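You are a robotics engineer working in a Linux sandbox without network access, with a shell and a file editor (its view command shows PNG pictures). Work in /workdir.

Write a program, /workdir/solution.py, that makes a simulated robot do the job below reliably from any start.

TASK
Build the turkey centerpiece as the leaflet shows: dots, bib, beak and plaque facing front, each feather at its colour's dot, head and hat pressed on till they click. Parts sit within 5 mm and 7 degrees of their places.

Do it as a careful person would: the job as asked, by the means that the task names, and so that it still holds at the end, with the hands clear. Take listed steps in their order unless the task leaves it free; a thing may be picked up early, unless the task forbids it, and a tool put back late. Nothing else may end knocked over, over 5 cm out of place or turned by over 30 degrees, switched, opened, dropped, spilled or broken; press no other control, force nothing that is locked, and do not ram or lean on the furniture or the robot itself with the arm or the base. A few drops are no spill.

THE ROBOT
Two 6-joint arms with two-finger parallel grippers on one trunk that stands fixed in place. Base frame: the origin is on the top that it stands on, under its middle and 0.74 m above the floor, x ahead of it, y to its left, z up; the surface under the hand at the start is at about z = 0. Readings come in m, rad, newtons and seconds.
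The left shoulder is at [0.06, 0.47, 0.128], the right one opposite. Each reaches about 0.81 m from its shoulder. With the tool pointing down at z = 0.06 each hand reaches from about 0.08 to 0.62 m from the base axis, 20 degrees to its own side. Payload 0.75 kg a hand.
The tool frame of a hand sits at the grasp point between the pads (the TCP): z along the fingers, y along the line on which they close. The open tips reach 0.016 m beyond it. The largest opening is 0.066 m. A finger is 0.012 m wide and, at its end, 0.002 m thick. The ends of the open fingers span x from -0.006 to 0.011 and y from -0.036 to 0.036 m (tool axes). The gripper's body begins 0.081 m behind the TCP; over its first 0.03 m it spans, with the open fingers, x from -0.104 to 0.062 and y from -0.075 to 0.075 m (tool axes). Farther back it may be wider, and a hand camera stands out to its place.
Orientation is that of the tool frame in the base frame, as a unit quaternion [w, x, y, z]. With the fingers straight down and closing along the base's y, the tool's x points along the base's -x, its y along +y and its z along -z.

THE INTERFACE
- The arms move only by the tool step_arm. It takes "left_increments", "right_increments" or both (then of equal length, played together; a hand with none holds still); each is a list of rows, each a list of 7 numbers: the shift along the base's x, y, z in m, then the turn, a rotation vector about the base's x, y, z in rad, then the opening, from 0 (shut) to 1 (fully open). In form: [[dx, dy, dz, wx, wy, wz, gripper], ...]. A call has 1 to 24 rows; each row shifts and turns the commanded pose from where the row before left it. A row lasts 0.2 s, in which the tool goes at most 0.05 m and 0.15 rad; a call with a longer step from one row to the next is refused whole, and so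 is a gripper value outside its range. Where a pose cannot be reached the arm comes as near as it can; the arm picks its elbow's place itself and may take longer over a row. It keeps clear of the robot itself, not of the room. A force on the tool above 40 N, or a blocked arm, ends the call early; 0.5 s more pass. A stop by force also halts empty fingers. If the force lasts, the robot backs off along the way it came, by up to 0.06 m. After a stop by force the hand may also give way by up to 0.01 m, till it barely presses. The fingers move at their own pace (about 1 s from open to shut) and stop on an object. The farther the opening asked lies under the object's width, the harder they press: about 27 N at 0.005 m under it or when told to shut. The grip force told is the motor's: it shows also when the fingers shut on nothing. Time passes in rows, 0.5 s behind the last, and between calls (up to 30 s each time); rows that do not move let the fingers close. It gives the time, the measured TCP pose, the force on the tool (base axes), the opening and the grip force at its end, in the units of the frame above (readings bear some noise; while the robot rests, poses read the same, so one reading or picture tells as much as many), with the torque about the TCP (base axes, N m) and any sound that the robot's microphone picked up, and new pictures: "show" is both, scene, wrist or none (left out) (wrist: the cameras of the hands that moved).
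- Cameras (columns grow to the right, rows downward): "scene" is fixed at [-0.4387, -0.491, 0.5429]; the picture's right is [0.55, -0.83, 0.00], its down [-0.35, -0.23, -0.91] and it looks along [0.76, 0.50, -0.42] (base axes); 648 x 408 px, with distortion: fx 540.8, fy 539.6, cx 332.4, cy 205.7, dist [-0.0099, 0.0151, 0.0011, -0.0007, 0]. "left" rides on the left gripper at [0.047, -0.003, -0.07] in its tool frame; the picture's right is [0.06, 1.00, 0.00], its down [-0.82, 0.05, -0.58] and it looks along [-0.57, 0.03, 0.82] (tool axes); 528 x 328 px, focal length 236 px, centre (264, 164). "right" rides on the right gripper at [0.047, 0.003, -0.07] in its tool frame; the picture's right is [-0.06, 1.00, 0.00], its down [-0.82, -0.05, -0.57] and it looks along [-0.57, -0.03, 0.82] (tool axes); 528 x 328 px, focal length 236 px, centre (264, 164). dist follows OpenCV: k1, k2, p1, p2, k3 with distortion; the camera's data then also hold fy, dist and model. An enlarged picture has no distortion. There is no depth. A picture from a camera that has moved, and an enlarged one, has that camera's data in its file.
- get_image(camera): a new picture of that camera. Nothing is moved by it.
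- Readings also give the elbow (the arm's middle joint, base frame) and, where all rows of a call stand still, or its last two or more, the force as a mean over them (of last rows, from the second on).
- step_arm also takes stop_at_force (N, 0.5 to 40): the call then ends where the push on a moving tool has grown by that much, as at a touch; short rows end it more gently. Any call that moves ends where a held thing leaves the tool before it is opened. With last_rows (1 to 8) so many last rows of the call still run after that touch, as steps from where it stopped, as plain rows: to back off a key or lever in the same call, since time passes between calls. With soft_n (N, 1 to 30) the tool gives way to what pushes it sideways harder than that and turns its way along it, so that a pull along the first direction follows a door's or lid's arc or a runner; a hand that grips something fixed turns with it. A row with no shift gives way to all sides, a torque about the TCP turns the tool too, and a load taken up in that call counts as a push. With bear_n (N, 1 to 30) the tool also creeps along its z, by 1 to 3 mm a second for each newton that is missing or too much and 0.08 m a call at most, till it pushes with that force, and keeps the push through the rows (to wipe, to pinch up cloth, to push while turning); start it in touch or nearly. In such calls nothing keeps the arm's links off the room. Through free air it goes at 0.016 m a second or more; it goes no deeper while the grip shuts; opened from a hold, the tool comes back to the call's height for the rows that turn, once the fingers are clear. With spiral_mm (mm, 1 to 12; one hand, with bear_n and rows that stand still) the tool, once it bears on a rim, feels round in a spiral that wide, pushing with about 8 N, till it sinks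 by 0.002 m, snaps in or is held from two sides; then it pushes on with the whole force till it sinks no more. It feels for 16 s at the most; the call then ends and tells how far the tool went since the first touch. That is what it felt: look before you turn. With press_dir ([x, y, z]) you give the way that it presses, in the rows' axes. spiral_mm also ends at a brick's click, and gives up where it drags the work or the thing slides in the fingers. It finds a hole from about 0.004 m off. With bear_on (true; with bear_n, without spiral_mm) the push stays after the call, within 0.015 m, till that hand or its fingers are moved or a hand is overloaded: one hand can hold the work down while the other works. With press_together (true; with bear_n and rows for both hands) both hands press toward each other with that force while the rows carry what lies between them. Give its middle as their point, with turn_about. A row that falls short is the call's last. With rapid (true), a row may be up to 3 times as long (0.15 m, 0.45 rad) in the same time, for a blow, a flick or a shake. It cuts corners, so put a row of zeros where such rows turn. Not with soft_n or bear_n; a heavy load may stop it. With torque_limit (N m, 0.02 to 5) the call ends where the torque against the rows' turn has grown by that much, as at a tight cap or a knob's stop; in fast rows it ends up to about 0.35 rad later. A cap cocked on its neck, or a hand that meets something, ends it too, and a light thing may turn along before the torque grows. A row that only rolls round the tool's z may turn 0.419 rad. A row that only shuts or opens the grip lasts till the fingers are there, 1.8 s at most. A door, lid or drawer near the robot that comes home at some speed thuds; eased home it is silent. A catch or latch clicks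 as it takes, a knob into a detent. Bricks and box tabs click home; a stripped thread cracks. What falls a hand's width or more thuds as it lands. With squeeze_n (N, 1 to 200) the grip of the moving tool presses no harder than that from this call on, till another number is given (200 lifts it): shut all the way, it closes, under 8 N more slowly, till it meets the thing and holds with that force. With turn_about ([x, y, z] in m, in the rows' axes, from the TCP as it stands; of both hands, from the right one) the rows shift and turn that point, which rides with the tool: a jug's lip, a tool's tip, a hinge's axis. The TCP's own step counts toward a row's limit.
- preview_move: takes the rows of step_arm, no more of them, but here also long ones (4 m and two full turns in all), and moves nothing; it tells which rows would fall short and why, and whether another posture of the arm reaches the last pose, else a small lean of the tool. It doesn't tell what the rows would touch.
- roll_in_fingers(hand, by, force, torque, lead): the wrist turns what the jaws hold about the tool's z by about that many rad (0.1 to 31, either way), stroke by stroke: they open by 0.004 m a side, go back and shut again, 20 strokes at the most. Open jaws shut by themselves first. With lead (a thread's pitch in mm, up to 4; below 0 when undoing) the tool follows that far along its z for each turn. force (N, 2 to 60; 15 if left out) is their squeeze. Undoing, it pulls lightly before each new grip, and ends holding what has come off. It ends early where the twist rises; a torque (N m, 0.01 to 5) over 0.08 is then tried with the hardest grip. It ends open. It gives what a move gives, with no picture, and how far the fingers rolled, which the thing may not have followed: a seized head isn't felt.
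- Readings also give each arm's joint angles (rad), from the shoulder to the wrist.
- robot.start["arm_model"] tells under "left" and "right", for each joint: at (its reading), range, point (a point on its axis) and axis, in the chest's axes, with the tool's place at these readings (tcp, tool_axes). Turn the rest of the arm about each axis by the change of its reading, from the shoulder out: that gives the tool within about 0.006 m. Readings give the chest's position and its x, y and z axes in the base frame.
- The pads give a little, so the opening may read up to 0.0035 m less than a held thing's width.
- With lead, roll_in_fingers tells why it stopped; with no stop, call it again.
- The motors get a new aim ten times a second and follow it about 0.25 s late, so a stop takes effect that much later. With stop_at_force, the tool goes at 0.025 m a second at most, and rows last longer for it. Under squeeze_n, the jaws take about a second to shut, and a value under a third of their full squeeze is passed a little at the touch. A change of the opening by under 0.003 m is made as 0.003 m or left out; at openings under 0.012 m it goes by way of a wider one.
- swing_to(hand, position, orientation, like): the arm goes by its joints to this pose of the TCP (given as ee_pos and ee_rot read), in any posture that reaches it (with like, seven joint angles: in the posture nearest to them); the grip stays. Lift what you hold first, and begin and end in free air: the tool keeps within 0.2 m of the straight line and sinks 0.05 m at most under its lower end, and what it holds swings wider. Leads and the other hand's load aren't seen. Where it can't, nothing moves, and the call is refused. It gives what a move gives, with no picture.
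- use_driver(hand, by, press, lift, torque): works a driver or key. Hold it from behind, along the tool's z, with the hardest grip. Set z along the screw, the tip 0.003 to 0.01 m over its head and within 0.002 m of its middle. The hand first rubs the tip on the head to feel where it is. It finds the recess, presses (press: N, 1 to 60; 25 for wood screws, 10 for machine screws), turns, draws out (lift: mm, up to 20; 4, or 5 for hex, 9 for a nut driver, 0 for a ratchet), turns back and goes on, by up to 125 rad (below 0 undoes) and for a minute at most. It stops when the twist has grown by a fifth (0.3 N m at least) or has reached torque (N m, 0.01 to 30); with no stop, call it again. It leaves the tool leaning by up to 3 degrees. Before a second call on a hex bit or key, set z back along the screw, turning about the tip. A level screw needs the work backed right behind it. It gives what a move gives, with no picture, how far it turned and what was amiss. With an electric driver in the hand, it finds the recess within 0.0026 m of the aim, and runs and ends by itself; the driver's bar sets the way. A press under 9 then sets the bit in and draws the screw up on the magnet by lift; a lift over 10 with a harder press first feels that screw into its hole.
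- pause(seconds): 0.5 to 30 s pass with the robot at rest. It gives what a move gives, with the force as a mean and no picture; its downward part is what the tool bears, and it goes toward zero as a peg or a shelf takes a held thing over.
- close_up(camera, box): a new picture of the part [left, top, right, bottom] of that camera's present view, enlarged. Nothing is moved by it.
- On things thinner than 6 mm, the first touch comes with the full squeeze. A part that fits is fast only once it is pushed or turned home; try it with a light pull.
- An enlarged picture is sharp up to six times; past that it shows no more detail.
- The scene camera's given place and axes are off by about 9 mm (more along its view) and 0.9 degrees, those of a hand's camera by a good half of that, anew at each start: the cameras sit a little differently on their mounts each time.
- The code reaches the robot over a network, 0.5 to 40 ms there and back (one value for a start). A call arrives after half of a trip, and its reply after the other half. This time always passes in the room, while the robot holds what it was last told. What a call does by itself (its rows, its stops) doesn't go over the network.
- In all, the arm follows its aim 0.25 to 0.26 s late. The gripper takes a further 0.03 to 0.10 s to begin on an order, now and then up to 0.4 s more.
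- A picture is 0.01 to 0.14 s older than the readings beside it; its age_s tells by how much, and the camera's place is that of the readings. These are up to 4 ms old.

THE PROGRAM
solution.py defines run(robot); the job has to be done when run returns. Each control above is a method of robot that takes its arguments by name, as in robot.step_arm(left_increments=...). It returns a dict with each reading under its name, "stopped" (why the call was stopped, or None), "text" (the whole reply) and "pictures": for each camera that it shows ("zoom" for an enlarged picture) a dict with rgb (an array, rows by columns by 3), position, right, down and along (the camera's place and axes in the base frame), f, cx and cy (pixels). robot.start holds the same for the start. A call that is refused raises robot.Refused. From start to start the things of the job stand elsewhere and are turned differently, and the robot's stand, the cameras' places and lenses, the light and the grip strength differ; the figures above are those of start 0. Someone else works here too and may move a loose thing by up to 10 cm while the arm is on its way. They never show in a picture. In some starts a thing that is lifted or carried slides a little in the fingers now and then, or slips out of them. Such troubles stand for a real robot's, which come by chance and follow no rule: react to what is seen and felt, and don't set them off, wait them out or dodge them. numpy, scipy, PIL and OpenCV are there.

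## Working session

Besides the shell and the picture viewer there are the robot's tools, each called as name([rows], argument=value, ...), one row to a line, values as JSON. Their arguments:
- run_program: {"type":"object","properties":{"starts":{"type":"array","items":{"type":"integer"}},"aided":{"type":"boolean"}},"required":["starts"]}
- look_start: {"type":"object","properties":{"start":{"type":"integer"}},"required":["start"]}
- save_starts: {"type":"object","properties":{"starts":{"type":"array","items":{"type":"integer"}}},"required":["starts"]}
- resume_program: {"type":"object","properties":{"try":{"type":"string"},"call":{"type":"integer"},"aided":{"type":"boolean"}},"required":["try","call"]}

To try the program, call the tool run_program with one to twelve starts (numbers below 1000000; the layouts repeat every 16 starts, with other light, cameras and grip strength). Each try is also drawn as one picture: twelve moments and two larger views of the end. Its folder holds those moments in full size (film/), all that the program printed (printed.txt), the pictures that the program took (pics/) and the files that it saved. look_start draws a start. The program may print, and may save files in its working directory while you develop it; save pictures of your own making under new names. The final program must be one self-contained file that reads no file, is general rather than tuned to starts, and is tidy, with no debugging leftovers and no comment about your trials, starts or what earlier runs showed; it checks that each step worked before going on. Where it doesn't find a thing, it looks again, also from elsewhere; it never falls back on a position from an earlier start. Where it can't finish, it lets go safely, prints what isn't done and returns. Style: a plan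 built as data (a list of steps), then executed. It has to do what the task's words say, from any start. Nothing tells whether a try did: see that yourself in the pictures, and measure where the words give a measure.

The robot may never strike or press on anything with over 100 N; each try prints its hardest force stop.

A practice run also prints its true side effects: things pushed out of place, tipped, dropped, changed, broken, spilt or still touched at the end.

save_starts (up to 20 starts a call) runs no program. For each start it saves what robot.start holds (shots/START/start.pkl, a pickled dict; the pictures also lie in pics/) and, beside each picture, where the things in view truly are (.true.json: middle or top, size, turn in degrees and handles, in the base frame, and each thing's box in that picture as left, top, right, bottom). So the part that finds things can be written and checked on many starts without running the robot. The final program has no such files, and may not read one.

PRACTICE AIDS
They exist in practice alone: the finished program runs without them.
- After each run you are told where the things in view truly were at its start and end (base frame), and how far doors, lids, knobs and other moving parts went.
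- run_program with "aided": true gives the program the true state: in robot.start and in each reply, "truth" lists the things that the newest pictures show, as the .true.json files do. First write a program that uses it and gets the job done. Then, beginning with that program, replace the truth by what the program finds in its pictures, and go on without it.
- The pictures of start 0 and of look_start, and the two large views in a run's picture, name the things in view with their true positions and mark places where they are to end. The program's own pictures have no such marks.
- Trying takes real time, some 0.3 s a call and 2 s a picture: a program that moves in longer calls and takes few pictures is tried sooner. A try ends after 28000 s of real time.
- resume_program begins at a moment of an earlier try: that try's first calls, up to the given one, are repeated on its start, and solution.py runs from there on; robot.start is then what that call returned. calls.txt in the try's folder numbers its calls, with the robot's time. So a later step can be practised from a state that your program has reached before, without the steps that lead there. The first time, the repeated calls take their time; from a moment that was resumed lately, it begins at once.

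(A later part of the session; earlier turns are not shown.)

```bash
cd /workdir && cat src/30* src/40* src/42*
```

```text
# ---------------------------------------------------------------- the kit (each part's front is its -y)

COLOURS = ("purple", "red", "orange", "yellow", "green", "teal", "pink")
HOLDER_SLOTS = [(x * MM, -45 * MM) for x in (-93, -31, 31, 93)] + [(x * MM, 45 * MM) for x in (-62, 0, 62)]


def fan_spoke(colour):
    """The pose on the fan whose z runs from the hub out through that colour's slot."""
    return shift(z=16 * MM) @ turn(EY, (COLOURS.index(colour) - 3) * 20 * DEG)


def plinth_shape():
    solid, creases = block(210, 164, 32, "walnut")
    holes = [oblong(66.5, 10, 56, 32), oblong(20.5, 14.5, -2, 32), oblong(60.5, 6.5, -60, 32)]
    return Shape([solid], [Mark(hole, "walnut", "walnut", True) for hole in holes], creases)


def fan_shape(radius=66, hub=16, half=9.3, slot=(6.8, 4.5), dot=(54.4, 6.05)):
    angle = np.linspace(0, np.pi, 25)
    outline = np.r_[[[radius, 0]], np.c_[radius * np.cos(angle), hub + radius * np.sin(angle)], [[-radius, 0]]]
    marks, tells = [], []
    for colour in COLOURS:
        spoke = fan_spoke(colour)
        face = spoke @ shift(0, -half * MM, dot[0] * MM) @ turn(EX, 90 * DEG)
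        marks += [Mark(carry(spoke, oblong(*slot, 0, radius - 0.2)), "beech", "beech", True),
                  Mark(carry(face, ring(dot[1], 0, 16)), colour, "white")]
        tells.append((carry(face, ring(2.5, 0, 4)), -EY, colour))
    return Shape([Solid(slab(outline, half), "beech")], marks, slab_creases(outline, half, "beech"), tells)


def feather_shape(colour, side=((7.5, 24.5), (12.8, 54.5), (15.5, 85), (14.4, 100.6), (9.4, 113.1), (2.7, 119)),
                  half=3.7, quill=(5.45, 3.75), tip=(3.7, 3, 2)):
    outline = np.array([*side, *[(-x, z) for x, z in side[::-1]]])
    stem = np.r_[oblong(*tip[:2]), oblong(*quill, 0, tip[2]), oblong(*quill, 0, side[0][1])]
    return Shape([Solid(slab(outline, half), colour), Solid(stem, "peg")], [], slab_creases(outline, half, colour))


def peg(bottom, top):
    return Solid(lathe([(2.5, bottom), (2.5, top - 1), (1.5, top)], 12), "peg")


def body_shape(belly=((16, 12.5), (22.1, 18.8), (25.6, 35), (24.8, 47.5), (21, 55.4), (16.4, 64), (9.6, 73)),
               neck=(9.6, 83.8), wing=(25.4, 39.1, 4.35, 14.8, 19.4), bib=(-21.5, 37.3, 13.85, 4.8, 17.2)):
    foot, creases = block(40, 28, 12.5, "foot")
    solids = [Solid(lathe(belly), "brown"), Solid(lathe([(neck[0], 70), neck]), "brown"), foot, peg(80, 91),
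              Solid(ellipsoid((0, *bib[:2]), bib[2:]), "cream")]
    solids += [Solid(ellipsoid((sign * wing[0], 0, wing[1]), wing[2:]), "wing") for sign in (-1, 1)]
    tells = [(box((x,), (-25,), (bib[1] + z,)), unit(np.array([x, -20, z])), "cream")
             for x, z in ring(10, 0, 10)[:, :2] / MM]
    return Shape(solids, [Mark(ring(*neck), "brown", "brown")], creases, tells)


def head_shape(middle=16, radius=19, collar=(6, 35.7), top=42.5, beak=(5.2, 28.8, 16), eye=(24, 22.2, 4.2, 2)):
    cone = np.r_[ring(beak[0], 17, 12), ring(0.4, beak[1], 6)]
    angle = np.linspace(np.arccos(middle / radius), np.pi - 0.1, 16)
    ball = lathe(zip(radius * np.sin(angle), middle - radius * np.cos(angle)), 32)
    forward = shift(z=beak[2] * MM) @ turn(EX, 90 * DEG)
    solids = [Solid(ball, "face"), Solid(lathe([(collar[0], 30), collar]), "face"),
              peg(34, top), Solid(carry(forward, cone), "beak"),
              Solid(ellipsoid((3, -18, 8.5), (2.5, 2.5, 5), 12), "red", outlined=False)]
    marks = []
    for sign in (-1, 1):
        socket = shift(z=middle * MM) @ turn(EZ, sign * eye[0] * DEG) @ turn(EX, (90 - eye[1]) * DEG)
        marks += [Mark(carry(socket, ring(eye[2], radius - 0.3, 12)), "white", "face"),
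                  Mark(carry(socket, ring(eye[3], radius + 0.2, 12)), "black", "white")]
    tells = [(point[None], unit(point - carry(forward, 15 * MM * EZ)), "beak")
             for point in carry(forward, lathe([(3, 20), (1.9, 23), (0.7, 26)], 6))]
    return Shape(solids, marks, [], tells)


def hat_shape(brim=(21, 2.4), band=(13.8, 13.15, 9), crown=(11.75, 26.4)):
    solids = [Solid(lathe([(brim[0], 0), brim], 32), "black"),
              Solid(lathe([(band[0], brim[1]), band[1:]], 32), "gold"),
              Solid(lathe([band[1:], crown], 32), "black")]
    return Shape(solids)


def plaque_shape():
    solid, creases = block(120, 12, 36, "cream")
    letters = [(box(np.arange(x - 7, x + 7, 0.5), (-6,), (23,)), -EY, "ink") for x in range(-45, 46, 15)]
    return Shape([solid], [], creases, letters)


def holder_shape():
    solid, creases = block(236, 130, 26, "pine")
    return Shape([solid], [], creases)


def leaflet_shape(front=-96, top=(20, 265), back=97):
    board = np.r_[box((-210, 210), (front, front + 3), (0,)), box((-210, 210), (top[0], top[0] + 3), top[1:])]
    stand = np.r_[box((-205, 205), (front + 10, back), (0,)), box((-205, 205), top[:1], (top[1] - 30,))]
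    return Shape([Solid(board, "paper"), Solid(stand, "any", outlined=False)])


# ---------------------------------------------------------------- the robot's own parts

def finger_piece(*levels):
    """Part of the +y finger, from cross-sections (z, least x, most x, inner y, outer y)."""
    return np.vstack([box(level[1:3], level[3:], level[:1]) for level in levels])


TIP_END, TIP_ROOT = (16, -1.6, 8.2, -0.15, 1.4), (-12, -11.5, 14.1, 2.55, 12.7)
FINGER = Shape([Solid(finger_piece(TIP_END, TIP_ROOT), "finger"),
                Solid(finger_piece((-12, -11.7, 14.3, 2.3, 13), (-52, -29, 29, 3, 23), (-81, -22, 22, 3, 23)),
                      "finger", outlined=False)])
PALM = Shape(Solid(box(*span), "finger", outlined=False) for span in (
    ((-24, 24), (-76, 76), (-114, -81)), ((24, 64), (-10, 10), (-92, -66)),
    ((-106, -50), (-28, 28), (-146, -92)), ((-50, 28), (-28, 28), (-200, -114))))
FOREARM = Shape([Solid(box((-25, 25), (-28, 28), (-25, 270)), "finger", outlined=False)])
UPPER_ARM = Shape([Solid(box((-70, 25), (-32, 32), (120, 330)), "finger", outlined=False)])
ARM_BASE = Shape([Solid(lathe([(112, 0), (112, 12), (75, 80), (60, 165)], 12), "finger", outlined=False)])
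POLE = Shape([Solid(lathe([(55, 0), (55, 50), (40, 110)], 12), "finger", outlined=False),
              Solid(np.r_[ring(32, 60, 8), ring(45, 700, 8) - 0.18 * EX], "finger", outlined=False)])


def finger_points(points, opening):
    """Points of one finger, placed on both fingers of a hand that stands so far open."""
    return [(points + EY * opening / 2) * [1, sign, 1] for sign in (1, -1)]


@lru_cache(maxsize=64)
def hand_shape(opening):
    fingers = [Solid(points, solid.paint, solid.outlined)
               for solid in FINGER.solids for points in finger_points(solid.points, opening)]
    return Shape(fingers + PALM.solids)


# ---------------------------------------------------------------- fitting shapes to pictures

class View:
    """One picture, with its camera's pose, the gains that make its colours neutral, and the arms as they stood."""

    def __init__(self, picture, camera, gains=1.0, arms=()):
        self.picture, self.camera, self.gains, self.arms = picture, camera, gains, list(arms)
        self.focal = picture["f"]
        self.centre = np.array([picture["cx"], picture["cy"]]) - 0.5
        self.size = np.array(picture["rgb"].shape[1::-1])
        self.blurred = {}

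    @cached_property
    def rgb(self):
        return self.picture["rgb"].astype(np.float32) * np.float32(self.gains) / 255

    def project(self, points):
        local = (points - self.camera[:3, 3]) @ self.camera[:3, :3]
        depth = np.maximum(local[..., 2:], 0.002)
        return local[..., :2] / depth * self.focal + self.centre, local[..., 2]

    def rays(self, pixels):
        local = np.c_[(pixels - self.centre) / self.focal, np.ones(len(pixels))]
        return unit(local) @ self.camera[:3, :3].T

    def table_points(self, pixels, height):
        rays = self.rays(pixels)
        return self.camera[:3, 3] + rays * (height - self.camera[2, 3]) / np.minimum(rays[:, 2:], -0.001)

    def shows(self, pixels, margin=2):
        return np.all((pixels >= margin) & (pixels <= self.size - 1 - margin), axis=-1)

    def colours(self, pixels, blur=0.6):
        """Colours at an array of pixel places (rows x columns x 2)."""
        blur = round(blur, 1)
        if blur not in self.blurred:
            self.blurred[blur] = cv2.GaussianBlur(self.rgb, (0, 0), blur)
        return cv2.remap(self.blurred[blur], pixels.astype(np.float32), None, cv2.INTER_LINEAR,
                         borderMode=cv2.BORDER_REPLICATE)


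def pixel_grid(view, step):
    return np.stack(np.meshgrid(*(np.arange(step / 2, size, step) for size in view.size)), -1)


def tone(rgb):
    """Brightness and two colour coordinates that shading leaves nearly unchanged."""
    red, green, blue = np.moveaxis(rgb, -1, 0)
    total = red + green + blue + 0.05
    return np.stack([np.log(total / 3), (red - green) / total, (green - blue) / total], -1)


def likeness(tones, paint):
    """How much each tone looks like the paint, from 0 to 1."""
    mean, weights = PAINTS[paint]
    miss = (tones - mean) @ weights
    return 1 / (1 + ((miss * miss).sum(-1) / 12) ** 2)


def trace(view, pixels, things):
    """Depth and solid that each pixel sees among things, a list of (shape, pose)."""
    rays = view.rays(pixels)
    depth, seen = np.full(len(rays), np.inf), np.full(len(rays), None)
    for shape, pose in things:
        eye, local = carry(inverse(pose), view.camera[:3, 3]), rays @ pose[:3, :3]
        for solid in shape.solids:
            here = solid.hit(eye, local)
            nearer = here < depth
            depth[nearer], seen[nearer] = here[nearer], solid
    return depth, seen


def in_sight(view, points, things):
    """Which of the points the picture shows, with none of the things in front of them."""
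    pixels, depth = view.project(points)
    distance = np.linalg.norm(points - view.camera[:3, 3], axis=1)
    return view.shows(pixels) & (depth > 0.01) & (trace(view, pixels, things)[0] > distance - 3 * MM)


def front_shown(view, shape, pose, others):
    """Above zero where the marks of the shape's front show as they should, below zero where they are missing."""
    patches, normals, paints = map(np.array, zip(*shape.tells))
    patches, middles = carry(pose, patches), carry(pose, patches.mean(1))
    facing = (unit(view.camera[:3, 3] - middles) * (normals @ pose[:3, :3].T)).sum(1) > 0.25
    shown = facing & in_sight(view, middles, [(shape, pose), *others])
    tones = tone(view.colours(view.project(patches)[0]))
    return np.mean(shown * [likeness(patch, paint).max() - 0.4 for patch, paint in zip(tones, paints)])


def edge_segments(view, shape, pose):
    """Stretches of edge that face the camera: (end, other end, solid, inner paint, outer paint, hole).
    Walking along one in the picture, its inner side lies to the right."""
    eye = carry(inverse(pose), view.camera[:3, 3])
    found = []
    for solid in shape.solids:
        if solid.outlined:
            pixels, depth = view.project(carry(pose, solid.points))
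            loop = cv2.convexHull(pixels.astype(np.float32), returnPoints=False).ravel()
            found += [(solid.points[a], solid.points[b], solid, solid.paint, None, False)
                      for a, b in zip(loop, np.roll(loop, -1)) if min(depth[a], depth[b]) > 0.01]
    for mark in shape.marks:
        if unit(eye - mark.points.mean(0)) @ mark.facing > 0.2:
            found += [(b, a, None, mark.inner, mark.outer, mark.hole)
                      for a, b in zip(mark.points, np.roll(mark.points, -1, 0))]
    for a, b, one, other, paint in shape.creases:
        towards = unit(eye - a)
        if min(towards @ one, towards @ other) > 0.15:
            found.append((a, b, None, paint, paint, False))
    return found


@dataclass
class Edges:
    """Visible edge points of a shape, with the paints expected on both sides of each."""
    points: np.ndarray
    pixels: np.ndarray
    normals: np.ndarray
    inner: np.ndarray
    outer: np.ndarray
    hole: np.ndarray


def visible_edges(view, shape, pose, others, count=400):
    segments = edge_segments(view, shape, pose)
    if not segments:
        return None
    start, end, solid, inner, outer, hole = (np.array(column) for column in zip(*segments))
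    start, end = carry(pose, start), carry(pose, end)
    first, last = view.project(start)[0], view.project(end)[0]
    reach = np.cumsum(np.minimum(np.linalg.norm(last - first, axis=1), 1000))
    along = np.arange(0.5, reach[-1], np.clip(reach[-1] / count, 1.5, 6))
    which = np.searchsorted(reach, along)
    part = (reach[which] - along) / np.diff(reach, prepend=0)[which]
    points = end[which] + part[:, None] * (start - end)[which]
    pixels, depth = view.project(points)
    keep = view.shows(pixels) & (depth > 0.01)
    which, points, pixels = which[keep], points[keep], pixels[keep]
    normals = unit(last - first)[which] @ np.array([[0, -1], [1, 0]])
    things = [(shape, pose), *others]
    distance = np.linalg.norm(points - view.camera[:3, 3], axis=1)
    depth_in, seen_in = trace(view, pixels - 0.7 * normals, things)
    depth_out, seen_out = trace(view, pixels + 2.0 * normals, things)
    drawn = np.equal(solid[which], None)
    slack = 2 * MM + 10 * distance / view.focal
    keep = np.where(drawn, np.minimum(depth_in, depth_out) > distance - slack,
                    (seen_in == solid[which]) & (depth_out > distance - 0.5 * MM))
    behind = np.array(["any" if seen is None else seen.paint for seen in seen_out], object)
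    outer = np.where(drawn, outer[which], behind)
    if keep.sum() < 8:
        return None
    return Edges(points[keep], pixels[keep], normals[keep], inner[which][keep], outer[keep], hole[which][keep])


def edge_evidence(view, edges, across):
    """How much each place across each edge point (offsets in pixels) looks like that edge, 0 to 1."""
    step = across[1] - across[0]
    side = max(1, int(round(2.0 / step)))
    wide = np.r_[across[0] - step * np.arange(side, 0, -1), across, across[-1] + step * np.arange(1, side + 1)]
    places = edges.pixels[:, None] + wide[:, None] * edges.normals[:, None]
    tangent = edges.normals[:, None, ::-1] * [1, -1]
    rgb = sum(view.colours(places + k * tangent, max(0.6, 0.5 * step)) for k in (-1.2, 0, 1.2)) / 3
    change = np.gradient(np.log(rgb + 0.08), axis=1)[:, side:-side] / min(step, 1.0)
    strength = np.linalg.norm(change, axis=2)
    tones = tone(rgb)
    before, after = tones[:, :-2 * side], tones[:, 2 * side:]
    fits = np.zeros_like(strength)
    for inner, outer in set(zip(edges.inner, edges.outer)):
        rows = (edges.inner == inner) & (edges.outer == outer)
        if outer == inner:
            beyond = 0.6 * likeness(after[rows], inner)
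        elif outer == "any":
            beyond = 1 - 0.8 * likeness(after[rows], inner)
        else:
            beyond = 0.15 + 0.85 * likeness(after[rows], outer)
        fits[rows] = likeness(before[rows], inner) * beyond
    fits[edges.hole] *= np.where(change[edges.hole].sum(2) > 0, 1.4, 0.1)
    peak = cv2.dilate(strength, np.ones((1, 2 * side + 1), np.uint8))
    crest = (strength / (peak + 1e-6)) ** 4
    return fits * crest * peak ** 2 / (peak ** 2 + 0.035 ** 2) * view.shows(places[:, side:-side], 1)


def edge_motion(view, edges, pose):
    """How far each edge point moves across its edge, in pixels, per unit of a step of the pose."""
    axes = view.camera[:3, :3]
    local = (edges.points - view.camera[:3, 3]) @ axes
    outward = np.c_[edges.normals, -(edges.normals * local[:, :2]).sum(1) / local[:, 2]]
    slide = view.focal / local[:, 2:] * outward @ axes.T
    return np.c_[slide, np.cross(edges.points - pose[:3, 3], slide)]


def best_guess(motion, evidence, across, cov, random):
    """Random search for the step that lays most edge points on evidence."""
    rows = np.arange(len(motion))[:: max(1, len(motion) // 200)]
    motion, evidence, step = motion[rows], evidence[rows].astype(np.float32), across[1] - across[0]
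    root = np.linalg.cholesky(cov)
    seeds, width = np.zeros((1, 6)), 1.0
    for count, soft in ((4000, 2.0), (2000, 1.4), (1500, 1.0), (1000, 0.7)):
        trials = np.r_[seeds, seeds[random.integers(len(seeds), size=count)] + width * random.normal(size=(count, 6))]
        smooth = cv2.GaussianBlur(evidence, (0, 1), soft) * soft
        smooth[:, [0, -1]] = 0
        index = np.clip(np.rint((trials @ root.T @ motion.T - across[0]) / step), 0, len(across) - 1).astype(int)
        score = smooth[np.arange(len(rows)), index].mean(1) * (1 - 0.006 * (trials ** 2).sum(1))
        seeds, width = trials[np.argsort(-score)[:25]], width * 0.4
    return root @ seeds[0]


@dataclass
class Fit:
    pose: np.ndarray
    cov: np.ndarray
    support: float = 0.0
    count: int = 0


def fit(view, shape, pose, cov, others=(), rounds=4):
    """The pose near the expected one at which the shape's edges lie on those in the picture.
    Its support is the share of the visible edge that the picture bears out."""
    expected, prior = pose, np.linalg.inv(cov)
    result, reach = Fit(pose, cov), None
    for stage in range(rounds):
        edges = visible_edges(view, shape, pose, others)
        if edges is None:
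            return Fit(expected, cov)
        motion = edge_motion(view, edges, pose)
        scale = view.focal / np.linalg.norm(edges.points - view.camera[:3, 3], axis=1).mean()
        noise = np.hypot(0.6, 0.15 * MM * scale)
        if reach is None:
            reach = min(3 * np.sqrt(((motion @ cov) * motion).sum(1)).mean(), 90)
        reach = max(reach, 4 * noise, 4)
        across = np.linspace(-reach, reach, 61 if reach > 15 else 41)
        evidence = edge_evidence(view, edges, across)
        step = np.zeros(6)
        if stage == 0 and reach > 5 * noise:
            step = best_guess(motion, evidence, across, cov, np.random.default_rng(0))
        drift = offset(expected, pose)
        for width in np.maximum(np.array([0.2, 0.14, 0.1, 0.07, 0.05, 0.05]) * reach, 1.5 * noise):
            near = evidence * np.exp(-0.5 * ((across - (motion @ step)[:, None]) / width) ** 2)
            target = (near ** 2 * across).sum(1) / ((near ** 2).sum(1) + 1e-9)
            weight = near.max(1) * min(1.0, 80 / len(motion)) / max(noise, 0.5 * width) ** 2
            information = prior + (motion.T * weight) @ motion
            step = np.linalg.solve(information, (motion.T * weight) @ target - prior @ drift)
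        pose = nudge(pose, step)
        result = Fit(pose, np.linalg.inv(information), float(np.minimum(near.max(1) / 0.4, 1).mean()), len(motion))
        reach *= 0.35
    return result


def face_front(view, shape, pose, others, count):
    """The pose in that of so many turns which the picture bears out best, and whether it leaves no doubt."""
    angles = np.arange(count) * 2 * np.pi / count
    poses = [pose @ turn(EZ, angle) for angle in angles]
    if shape.tells:
        merits = np.array([front_shown(view, shape, turned, others) for turned in poses])
    else:
        holes = Shape([Solid(solid.points, solid.paint, outlined=False) for solid in shape.solids], shape.marks)
        merits = np.array([fit(view, holes, turned, spread(0.4 * MM, 0.2 * DEG), others).support for turned in poses])
    best = merits.argmax()
    rival = merits[np.cos(angles - angles[best]) < 0.5].max(initial=0 if count > 2 else -1)
    return poses[best], merits[best] > rival + 0.08


def paint_model(rgb):
    """A paint's usual tone, and weights for a miss from it: shade, gloss and tinted light change it most."""
    mean = tone(np.array(rgb) / 255)
    colour = mean * [0, 1, 1]
    depth = np.linalg.norm(colour)
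    ways = np.array([[0.32, 0, 0], 0.17 * colour, np.array([0, 1, 1]) * (0.005 + 0.04 * depth)])
    return mean, np.linalg.cholesky(np.linalg.inv(ways.T @ ways + np.eye(3) * (0.005 + 0.04 * depth) ** 2))


PAINTS = {name: paint_model(rgb) for name, rgb in {
    "table": (108, 122, 131), "walnut": (86, 66, 51), "beech": (120, 93, 58), "pine": (129, 110, 78),
    "brown": (86, 59, 43), "face": (107, 74, 51), "wing": (53, 42, 36), "foot": (78, 53, 29),
    "peg": (114, 93, 60), "beak": (150, 121, 45), "gold": (91, 74, 35),
    "cream": (126, 123, 109), "white": (141, 141, 138), "paper": (138, 138, 134), "black": (46, 45, 43),
    "finger": (35, 35, 34), "ink": (85, 57, 49),
    "purple": (76, 56, 88), "red": (108, 44, 37), "orange": (122, 75, 38),
    "yellow": (130, 113, 33), "green": (59, 91, 49), "teal": (45, 90, 88), "pink": (125, 83, 89)}.items()}
```

```bash
cd /workdir && cat src/50* src/60*
```

```text
# ---------------------------------------------------------------- one arm

UPPER_LENGTH, FORE_LENGTH, HAND_LENGTH = 0.30585, 0.3, 0.1997
WIDE_OPEN = 66 * MM
ROOMY = 18 * MM
JOINT_LIMITS = np.array([[-2.2, -1.2, 0.25, -2.9, 0.25, -2.95], [2.2, 1.36, 2.6, 2.9, 2.13, 2.95]])
# How far a joint trails its command: by friction, by more friction under load, and by the load itself.
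JOINT_SLACK, LOAD_SLACK, LOAD_DROOP = 0.001 * np.array([[3.6, 2.4, 6, 1.6, 1.6, 3.6], [0, 11.6, 3.3, 14, 0, 0],
                                                        [0, 23, 21, 100, 60, 0]])
JOINT_GIVE = 1 / np.array([100, 230, 230, 50, 90, 10])
JOINT_REACH = np.array([0.5, 0.55, 0.45, 0.2, 0.25, 0.12])
# How far off the readings may be: joint zeros, the arm's base, the camera on its mount.
FLAW_SIZES = np.r_[np.array([0.7, 0.7, 0.7, 2, 2, 2]) * DEG, [3 * MM] * 3, [0.4 * DEG] * 3,
                   [5 * MM] * 3, [0.5 * DEG] * 3]


class Setback(Exception):
    """Something did not go as planned; the step that was under way may be tried afresh."""


def link_poses(joints):
    """Poses of upper arm, forearm and tool, seen from the shoulder."""
    upper = turn(EZ, joints[0]) @ turn(EY, joints[1])
    fore = upper @ shift(z=UPPER_LENGTH) @ turn(EY, joints[2]) @ turn(EZ, joints[3])
    tool = fore @ shift(z=FORE_LENGTH) @ turn(EY, joints[4]) @ turn(EZ, joints[5]) @ shift(z=HAND_LENGTH)
    return upper, fore, tool


def vertical_levers(joints):
    """Each joint's levers for upright forces: at the fingertips, and summed over the links that it bears."""
    upper, fore, tool = link_poses(joints)
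    hinges = np.array([0 * EZ] * 2 + [fore[:3, 3]] * 2 + [carry(fore, FORE_LENGTH * EZ)] * 2)
    axes = np.array([EZ, upper[:3, 1], upper[:3, 1], fore[:3, 2], fore[:3, 1], tool[:3, 2]])
    places = carry(tool, [3 * MM, 0, 12 * MM]), carry(tool, [-0.01, 0, -0.12]), carry(fore, 0.15 * EZ), carry(upper, 0.2 * EZ)
    tip, hand, forearm, upper_arm = ((np.cross(place - hinges, EZ) * axes).sum(1) for place in places)
    return tip, hand + forearm * [0, 1, 1, 0, 0, 0] + upper_arm * [0, 1, 0, 0, 0, 0]


def joint_angles(tool):
    """The elbow-up joint angles for a tool pose seen from the shoulder; a straight elbow if it is too far."""
    wrist = tool[:3, 3] - HAND_LENGTH * tool[:3, 2]
    bend = (wrist @ wrist - UPPER_LENGTH ** 2 - FORE_LENGTH ** 2) / (2 * UPPER_LENGTH * FORE_LENGTH)
    waist, elbow = np.arctan2(wrist[1], wrist[0]), np.arccos(np.clip(bend, -1, 1))
    shoulder = (np.arctan2(np.hypot(*wrist[:2]), wrist[2])
                - np.arctan2(FORE_LENGTH * np.sin(elbow), UPPER_LENGTH + FORE_LENGTH * np.cos(elbow)))
    rest = (turn(EZ, waist) @ turn(EY, shoulder + elbow)).T @ tool
    return np.array([waist, shoulder, elbow, np.arctan2(rest[1, 2], rest[0, 2]),
                     np.arccos(np.clip(rest[2, 2], -1, 1)), np.arctan2(rest[2, 1], -rest[2, 0])])


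def leeway(joints):
    """How far the joints are from their limits, and the hand from folding onto the forearm."""
    folding = 2.1 - 0.35 * (abs(joints[5]) - 1.5) - joints[4]
    return min((joints - JOINT_LIMITS[0]).min(), (JOINT_LIMITS[1] - joints).min(), folding)


def travel(joints, other):
    """A rough measure, in metres, of how far the arm moves between two postures."""
    return np.linalg.norm((other - joints) * JOINT_REACH, axis=-1)


def sweep(joints, other, spacing):
    return np.linspace(joints, other, int(travel(joints, other) / spacing) + 2)[1:]


class Arm:
    def __init__(self, robot, side):
        self.robot, self.side, self.partner = robot, side, None
        start = robot.start
        self.shoulder = shift(*np.add(start["chest position"], start["arm_model"][side]["point"][1]))
        self.read(start)
        picture = start["pictures"][side]
        axes = Rotation.from_matrix(np.c_[picture["right"], picture["down"], picture["along"]]).as_matrix()
        self.given_mount = inverse(self.shoulder @ link_poses(self.joints)[2]) @ frame(axes, picture["position"])
        self.set_flaws(np.zeros(len(FLAW_SIZES)))
        self.aim, self.sag = self.joints, np.zeros(6)
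        self.grip = min(self.opening / WIDE_OPEN, 1.0)
        self.rest = np.array([0.25 * np.sign(self.shoulder[1, 3]), -0.2, 1.45, 0, 1.5, 0])
        self.gains = None
        self.held = self.hold = None

    def set_flaws(self, flaws):
        self.flaws, self.zeros = flaws, flaws[:6]
        self.base, self.mount = nudge(self.shoulder, flaws[6:12]), nudge(self.given_mount, flaws[12:])

    def read(self, reply):
        w, x, y, z = reply[f"{self.side}_ee_rot"]
        tool = frame(Rotation.from_quat([x, y, z, w]).as_matrix(), reply[f"{self.side}_ee_pos"])
        self.joints = joint_angles(inverse(self.shoulder) @ tool)
        self.opening = reply[f"{self.side}_opening"]

    def take_command(self):
        """Gives the robot a known pose to count the later steps from; the hand must be in free air."""
        self.aim = self.joints
        tool = self.shoulder @ link_poses(self.aim)[2]
        orientation = np.roll(Rotation.from_matrix(tool[:3, :3]).as_quat(), 1)
        self.read(self.robot.swing_to(hand=self.side, position=tool[:3, 3].tolist(), orientation=orientation.tolist()))
        self.sag = np.zeros(6)

    def tool_at(self, joints):
        return self.base @ link_poses(joints + self.zeros)[2]

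    @property
    def pose(self):
        return self.tool_at(self.joints)

    def joints_for(self, pose, spare=0.0):
        """The readings at which the tool truly has this pose, or None if it is out of reach."""
        joints = joint_angles(inverse(self.base) @ pose) - self.zeros
        return joints if leeway(joints) > spare else None

    def reach(self, pose):
        joints = self.joints_for(pose, -0.04)
        if joints is None:
            raise Setback(f"the {self.side} arm cannot reach that far")
        return joints

    def parts(self, joints=None, opening=None):
        """The arm's hand, forearm and upper arm as (shape, pose)."""
        upper, fore, tool = self.base @ link_poses((self.joints if joints is None else joints) + self.zeros)
        hand = hand_shape(round(self.opening if opening is None else opening, 4))
        return [(hand, tool), (FOREARM, fore), (UPPER_ARM, upper)]

    def margins(self, joints, obstacles, opening):
        """How near the arm and what it holds come to the obstacles in a posture, and how low they reach."""
        upper, fore, tool = self.base @ link_poses(joints + self.zeros)
        hand = [PALM.skin, *finger_points(FINGER.skin, opening)]
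        if self.held:
            hand.append(carry(self.held.local, self.held.shape.skin))
        points = np.r_[carry(tool, np.vstack(hand)), carry(fore, FOREARM.skin)]
        return obstacles.gap(np.r_[points, carry(upper, UPPER_ARM.skin)]), points[:, 2].min()

    def is_clear(self, joints, obstacles, floor):
        gap, lowest = self.margins(joints, obstacles, WIDE_OPEN)
        return gap > ROOMY and lowest > floor

    def send(self, aims, **options):
        """Commands a list of postures as rows of tool steps; returns what was heard on the way."""
        rows, heard = [], ""
        for aim in aims:
            step = offset(link_poses(self.aim)[2], link_poses(aim)[2])
            count = int(max(np.linalg.norm(step[:3]) / 0.048, np.linalg.norm(step[3:]) / 0.145)) + 1
            rows += [[*map(float, step / count), float(self.grip)]] * count
            self.aim = aim
        for first in range(0, len(rows), 24):
            reply = self.robot.step_arm(**{f"{self.side}_increments": rows[first:first + 24]}, **options)
            self.read(reply)
            self.partner.read(reply)
            heard += reply["text"]
            if reply["stopped"]:
                self.aim, self.sag = self.joints, np.zeros(6)
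                raise Setback(f"the {self.side} arm was stopped: {reply['stopped']}")
        return heard

    def follow(self, path, touching=False, push=0.0):
        """Moves through postures, ready to press straight down with push newtons on what it meets.
        Each joint is led by its slack, which is given back at the end."""
        stops = np.array([self.joints, *path, path[-1], path[-1]])
        steps = np.diff(stops[:-2], axis=0)
        ways = np.sign([steps[0], *steps, steps[-1], 0 * steps[-1]]) * (abs(steps).sum(0) > 0.0007)
        tips, loads = np.swapaxes([vertical_levers(joints) for joints in stops], 0, 1)
        lead = ways * (JOINT_SLACK + LOAD_SLACK * abs(loads)) + LOAD_DROOP * loads - JOINT_GIVE * tips * push
        heard = self.send(stops + lead + self.sag)
        if not touching:
            self.sag = self.sag + (path[-1] - self.joints) / 2
        return heard

    def glide(self, pose, spacing=8 * MM, **options):
        """Moves the tool straight to a pose."""
        return self.follow(np.array([self.reach(stop) for stop in between(self.pose, pose, spacing)]), **options)

    def settle(self, pose, within=1 * MM, tries=5):
        for _ in range(tries):
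            distance, angle = apart(self.pose, pose)
            if max(distance, 0.1 * angle) < within:
                break
            self.glide(pose)

    def open_to(self, opening):
        if self.grip != min(opening / WIDE_OPEN, 1.0):
            self.grip = min(opening / WIDE_OPEN, 1.0)
            self.send([self.aim] * 3)


# ---------------------------------------------------------------- what is where, and how to get there

TALLEST_THING = 0.27
TALLEST_PART = 0.135
TABLE_COLOUR = np.array([0.47, 0.53, 0.57])


class Thing:
    """Something on the table. It may ride on a base: another thing, or the arm that holds it."""

    def __init__(self, name, shape):
        self.name, self.kind, self.shape = name, name.split()[-1], shape
        self.base = self.local = self.last_seen = None

    @property
    def known(self):
        return self.local is not None and (not isinstance(self.base, Thing) or self.base.known)

    @property
    def pose(self):
        return self.local if self.base is None else self.base.pose @ self.local

    @property
    def middle(self):
        return carry(self.pose, self.shape.centre)

    def put(self, pose, base=None):
        self.base, self.local = base, pose if base is None else inverse(base.pose) @ pose

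    def forget(self):
        self.last_seen = self.pose if self.known else self.last_seen
        self.base = self.local = None

    def rides_on(self, other):
        return self is other or isinstance(self.base, Thing) and self.base.rides_on(other)


class Room:
    def __init__(self, robot):
        self.robot = robot
        self.arms = [Arm(robot, "left"), Arm(robot, "right")]
        self.arms[0].partner, self.arms[1].partner = self.arms[::-1]
        shapes = {"plinth": plinth_shape(), "leaflet": leaflet_shape(), "holder": holder_shape(),
                  "fan": fan_shape(), "body": body_shape(), "plaque": plaque_shape(), "head": head_shape(),
                  "hat": hat_shape(), **{f"{colour} feather": feather_shape(colour) for colour in COLOURS}}
        self.things = {name: Thing(name, shape) for name, shape in shapes.items()}
        self.random = np.random.default_rng(0)

    @property
    def floor(self):
        """The height above which nothing unknown can stand."""
        return TALLEST_PART if self.things["plinth"].known and self.things["leaflet"].known else TALLEST_THING

    @property
    def free_arms(self):
        return [arm for arm in self.arms if not arm.held]

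    def load_of(self, thing):
        """The thing and all that rides on it."""
        return [other for other in self.things.values() if other.rides_on(thing)]

    def standing(self, without=()):
        """The robot's fixed parts and the known things, as (shape, pose)."""
        fixed = [(POLE, np.eye(4))] + [(ARM_BASE, shift(*arm.shoulder[:2, 3])) for arm in self.arms]
        return fixed + [(thing.shape, thing.pose) for thing in self.things.values()
                        if thing.known and thing not in without]

    def scenery(self, without=()):
        return self.standing(without) + self.arms[0].parts() + self.arms[1].parts()

    def obstacles(self, arm, without=()):
        return Obstacles(self.standing([arm.held, *without]) + arm.partner.parts())

    def route(self, arm, goal):
        """Postures to pass through on a clear way to the goal, or None. It keeps high where it can."""
        obstacles, ends = self.obstacles(arm), np.array([arm.joints, goal])

        def clear(joints):
            wanted = (end_margins + np.outer(travel(ends, joints), [0.15, 0.3])).min(0)
            wanted = np.minimum(wanted, [ROOMY, self.floor]) - [1.5 * MM, 10 * MM]
            return np.all(arm.margins(joints, obstacles, arm.opening) > wanted)

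        def free(joints, other):
            return all(map(clear, self.random.permutation(sweep(joints, other, 10 * MM))))

        end_margins = np.array([arm.margins(joints, obstacles, arm.opening) for joints in ends])
        trees, stop = ([[ends[0]]], [[goal]]), ends[0]
        for count in range(3000 if end_margins[1, 0] > 0 else 0):
            mine, theirs = trees[count % 2], trees[1 - count % 2]
            way = mine[int(len(mine) * self.random.random() ** 0.5)]
            if count:
                stride = self.random.normal(size=6) * [0.4, 0.4, 0.5, 0.4, 0.5, 0.3] - [0, 0.5, 0, 0, 0, 0]
                stop = way[-1] + stride * self.random.uniform(0.2, 1) ** 2
                if leeway(stop) < min(0.02, leeway(way[-1])) or not free(way[-1], stop):
                    continue
                mine.append(way + [stop])
            nearest = min(theirs, key=lambda other: travel(other[-1], stop))
            if free(stop, nearest[-1]):
                return shortened((mine[-1] + nearest[::-1])[::-1 if count % 2 else 1], free)
        return None

    def go(self, arm, goal):
        """Takes the arm to a posture through free air; the other arm makes way if it has to."""
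        stops = self.route(arm, goal)
        if stops is None:
            self.drive(arm.partner, self.route(arm.partner, arm.partner.rest) or [arm.partner.joints])
            stops = self.route(arm, goal)
        if stops is None:
            raise Setback(f"there is no clear way for the {arm.side} arm")
        self.drive(arm, stops)

    def drive(self, arm, stops):
        legs = [[*sweep(a, b, 28 * MM), b] for a, b in zip(stops, stops[1:])]
        if travel(stops[0], stops[-1]) > 3 * MM:
            arm.follow(np.vstack(legs)[:-1])

    def peer(self, arm, goal):
        """Takes an empty hand to a posture to look from, and spreads its fingers out of the view."""
        self.go(arm, goal)
        arm.open_to(WIDE_OPEN)

    def rise(self, arm):
        """Lifts the hand above everything on the table by the shoulder alone."""
        joints = arm.joints
        while arm.tool_at(joints)[2, 3] < TALLEST_THING + 0.05 and joints[1] > JOINT_LIMITS[0, 1]:
            joints = joints - [0, 0.02, 0, 0, 0, 0]
        self.drive(arm, [arm.joints, joints])
        arm.take_command()

    def park(self, arm):
        if travel(arm.joints, arm.rest) > 15 * MM:
            self.go(arm, arm.rest)

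    def viewpoints(self, arm, target, distances, elevations):
        """Postures in which the arm's camera looks at the target from these distances and elevations."""
        found, to_tool = [], inverse(arm.mount)
        for distance, elevation, azimuth in itertools.product(distances, elevations, range(0, 360, 20)):
            away = bearing(azimuth * DEG, elevation * DEG)
            camera = pointing(-away, EZ, target + distance * away)
            found += [arm.joints_for(camera @ turn(EZ, roll * DEG) @ to_tool, 0.08) for roll in range(0, 360, 45)]
        return [joints for joints in found if joints is not None]

    def clear_postures(self, arm, postures, also=(), floor=None):
        """Those of the postures that leave room to all that stands, one by one."""
        obstacles = Obstacles(self.standing() + list(also))
        return (joints for joints in postures if arm.is_clear(joints, obstacles, floor or self.floor))

    def bare_view(self, arm, joints=None):
        """The arm's whole view with no picture in it, for working out what it would show."""
        parts = arm.parts() if joints is None else arm.parts(joints, WIDE_OPEN)
        return View(self.robot.start["pictures"][arm.side], parts[0][1] @ arm.mount, arms=parts + arm.partner.parts())

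    def look(self, arm, points=None, margin=8):
        """A new picture from the arm's camera, enlarged about the points if they are given."""
        whole = self.bare_view(arm)
        if points is None:
            picture = self.robot.get_image(camera=arm.side)["pictures"][arm.side]
        else:
            pixels = np.clip(whole.project(points)[0], 0, whole.size)
            size = np.clip((np.ptp(pixels, axis=0) + 2 * margin) / whole.size, 1 / 5, 1).max() * whole.size
            corner = np.clip((pixels.max(0) + pixels.min(0) - size) / 2, 0, whole.size - size)
            region = [int(edge) for edge in (*corner, *(corner + size))]
            picture = self.robot.close_up(camera=arm.side, box=region)["pictures"]["zoom"]
        if arm.gains is None:
            arm.gains = self.white_balance(View(picture, whole.camera))
        return View(picture, whole.camera, arm.gains, whole.arms)

    def white_balance(self, view):
        """The gains that give the table top, the bluest thing below the camera, its own colour."""
        pixels = pixel_grid(view, 4).reshape(-1, 2)
        bare = np.isinf(trace(view, pixels, self.scenery())[0]) & on_table(view.table_points(pixels, 0))
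        colours = view.colours(pixels[bare][None], 1.5)[0]
        blueness = colours[:, 2] / (colours[:, 0] + 0.05)
        low, high = np.percentile(blueness, [60, 90])
        return TABLE_COLOUR / np.median(colours[(blueness >= low) & (blueness <= high)], axis=0)

    def sight(self, view, thing, cov, pose=None):
        """Fits a thing to a view. The head's outline doesn't show how it is turned, so its beak is sought first."""
        pose, others = thing.pose if pose is None else pose, self.scenery([thing])
        found = fit(view, thing.shape, pose, cov, others)
        if thing.kind == "head":
            turned, sure = face_front(view, thing.shape, found.pose, others, 90)
            if sure:
                pose, cov = pose @ inverse(found.pose) @ turned, cov + spread(0, [0, 0, 4 * DEG], pose[:3, :3])
                found = fit(view, thing.shape, pose, cov, others)
        return found


def shortened(stops, free):
    """The way without those stops that can be passed by."""
    kept, at = [stops[0]], 0
    while at < len(stops) - 1:
        at = next((far for far in range(len(stops) - 1, at + 1, -1) if free(stops[at], stops[far])), at + 1)
        kept.append(stops[at])
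    return kept


def on_table(points):
    """Whether points lie over the part of the table that the arms work on."""
    return (points[..., 0] > -0.02) & (points[..., 0] < 0.75) & (abs(points[..., 1]) < 0.66)
```

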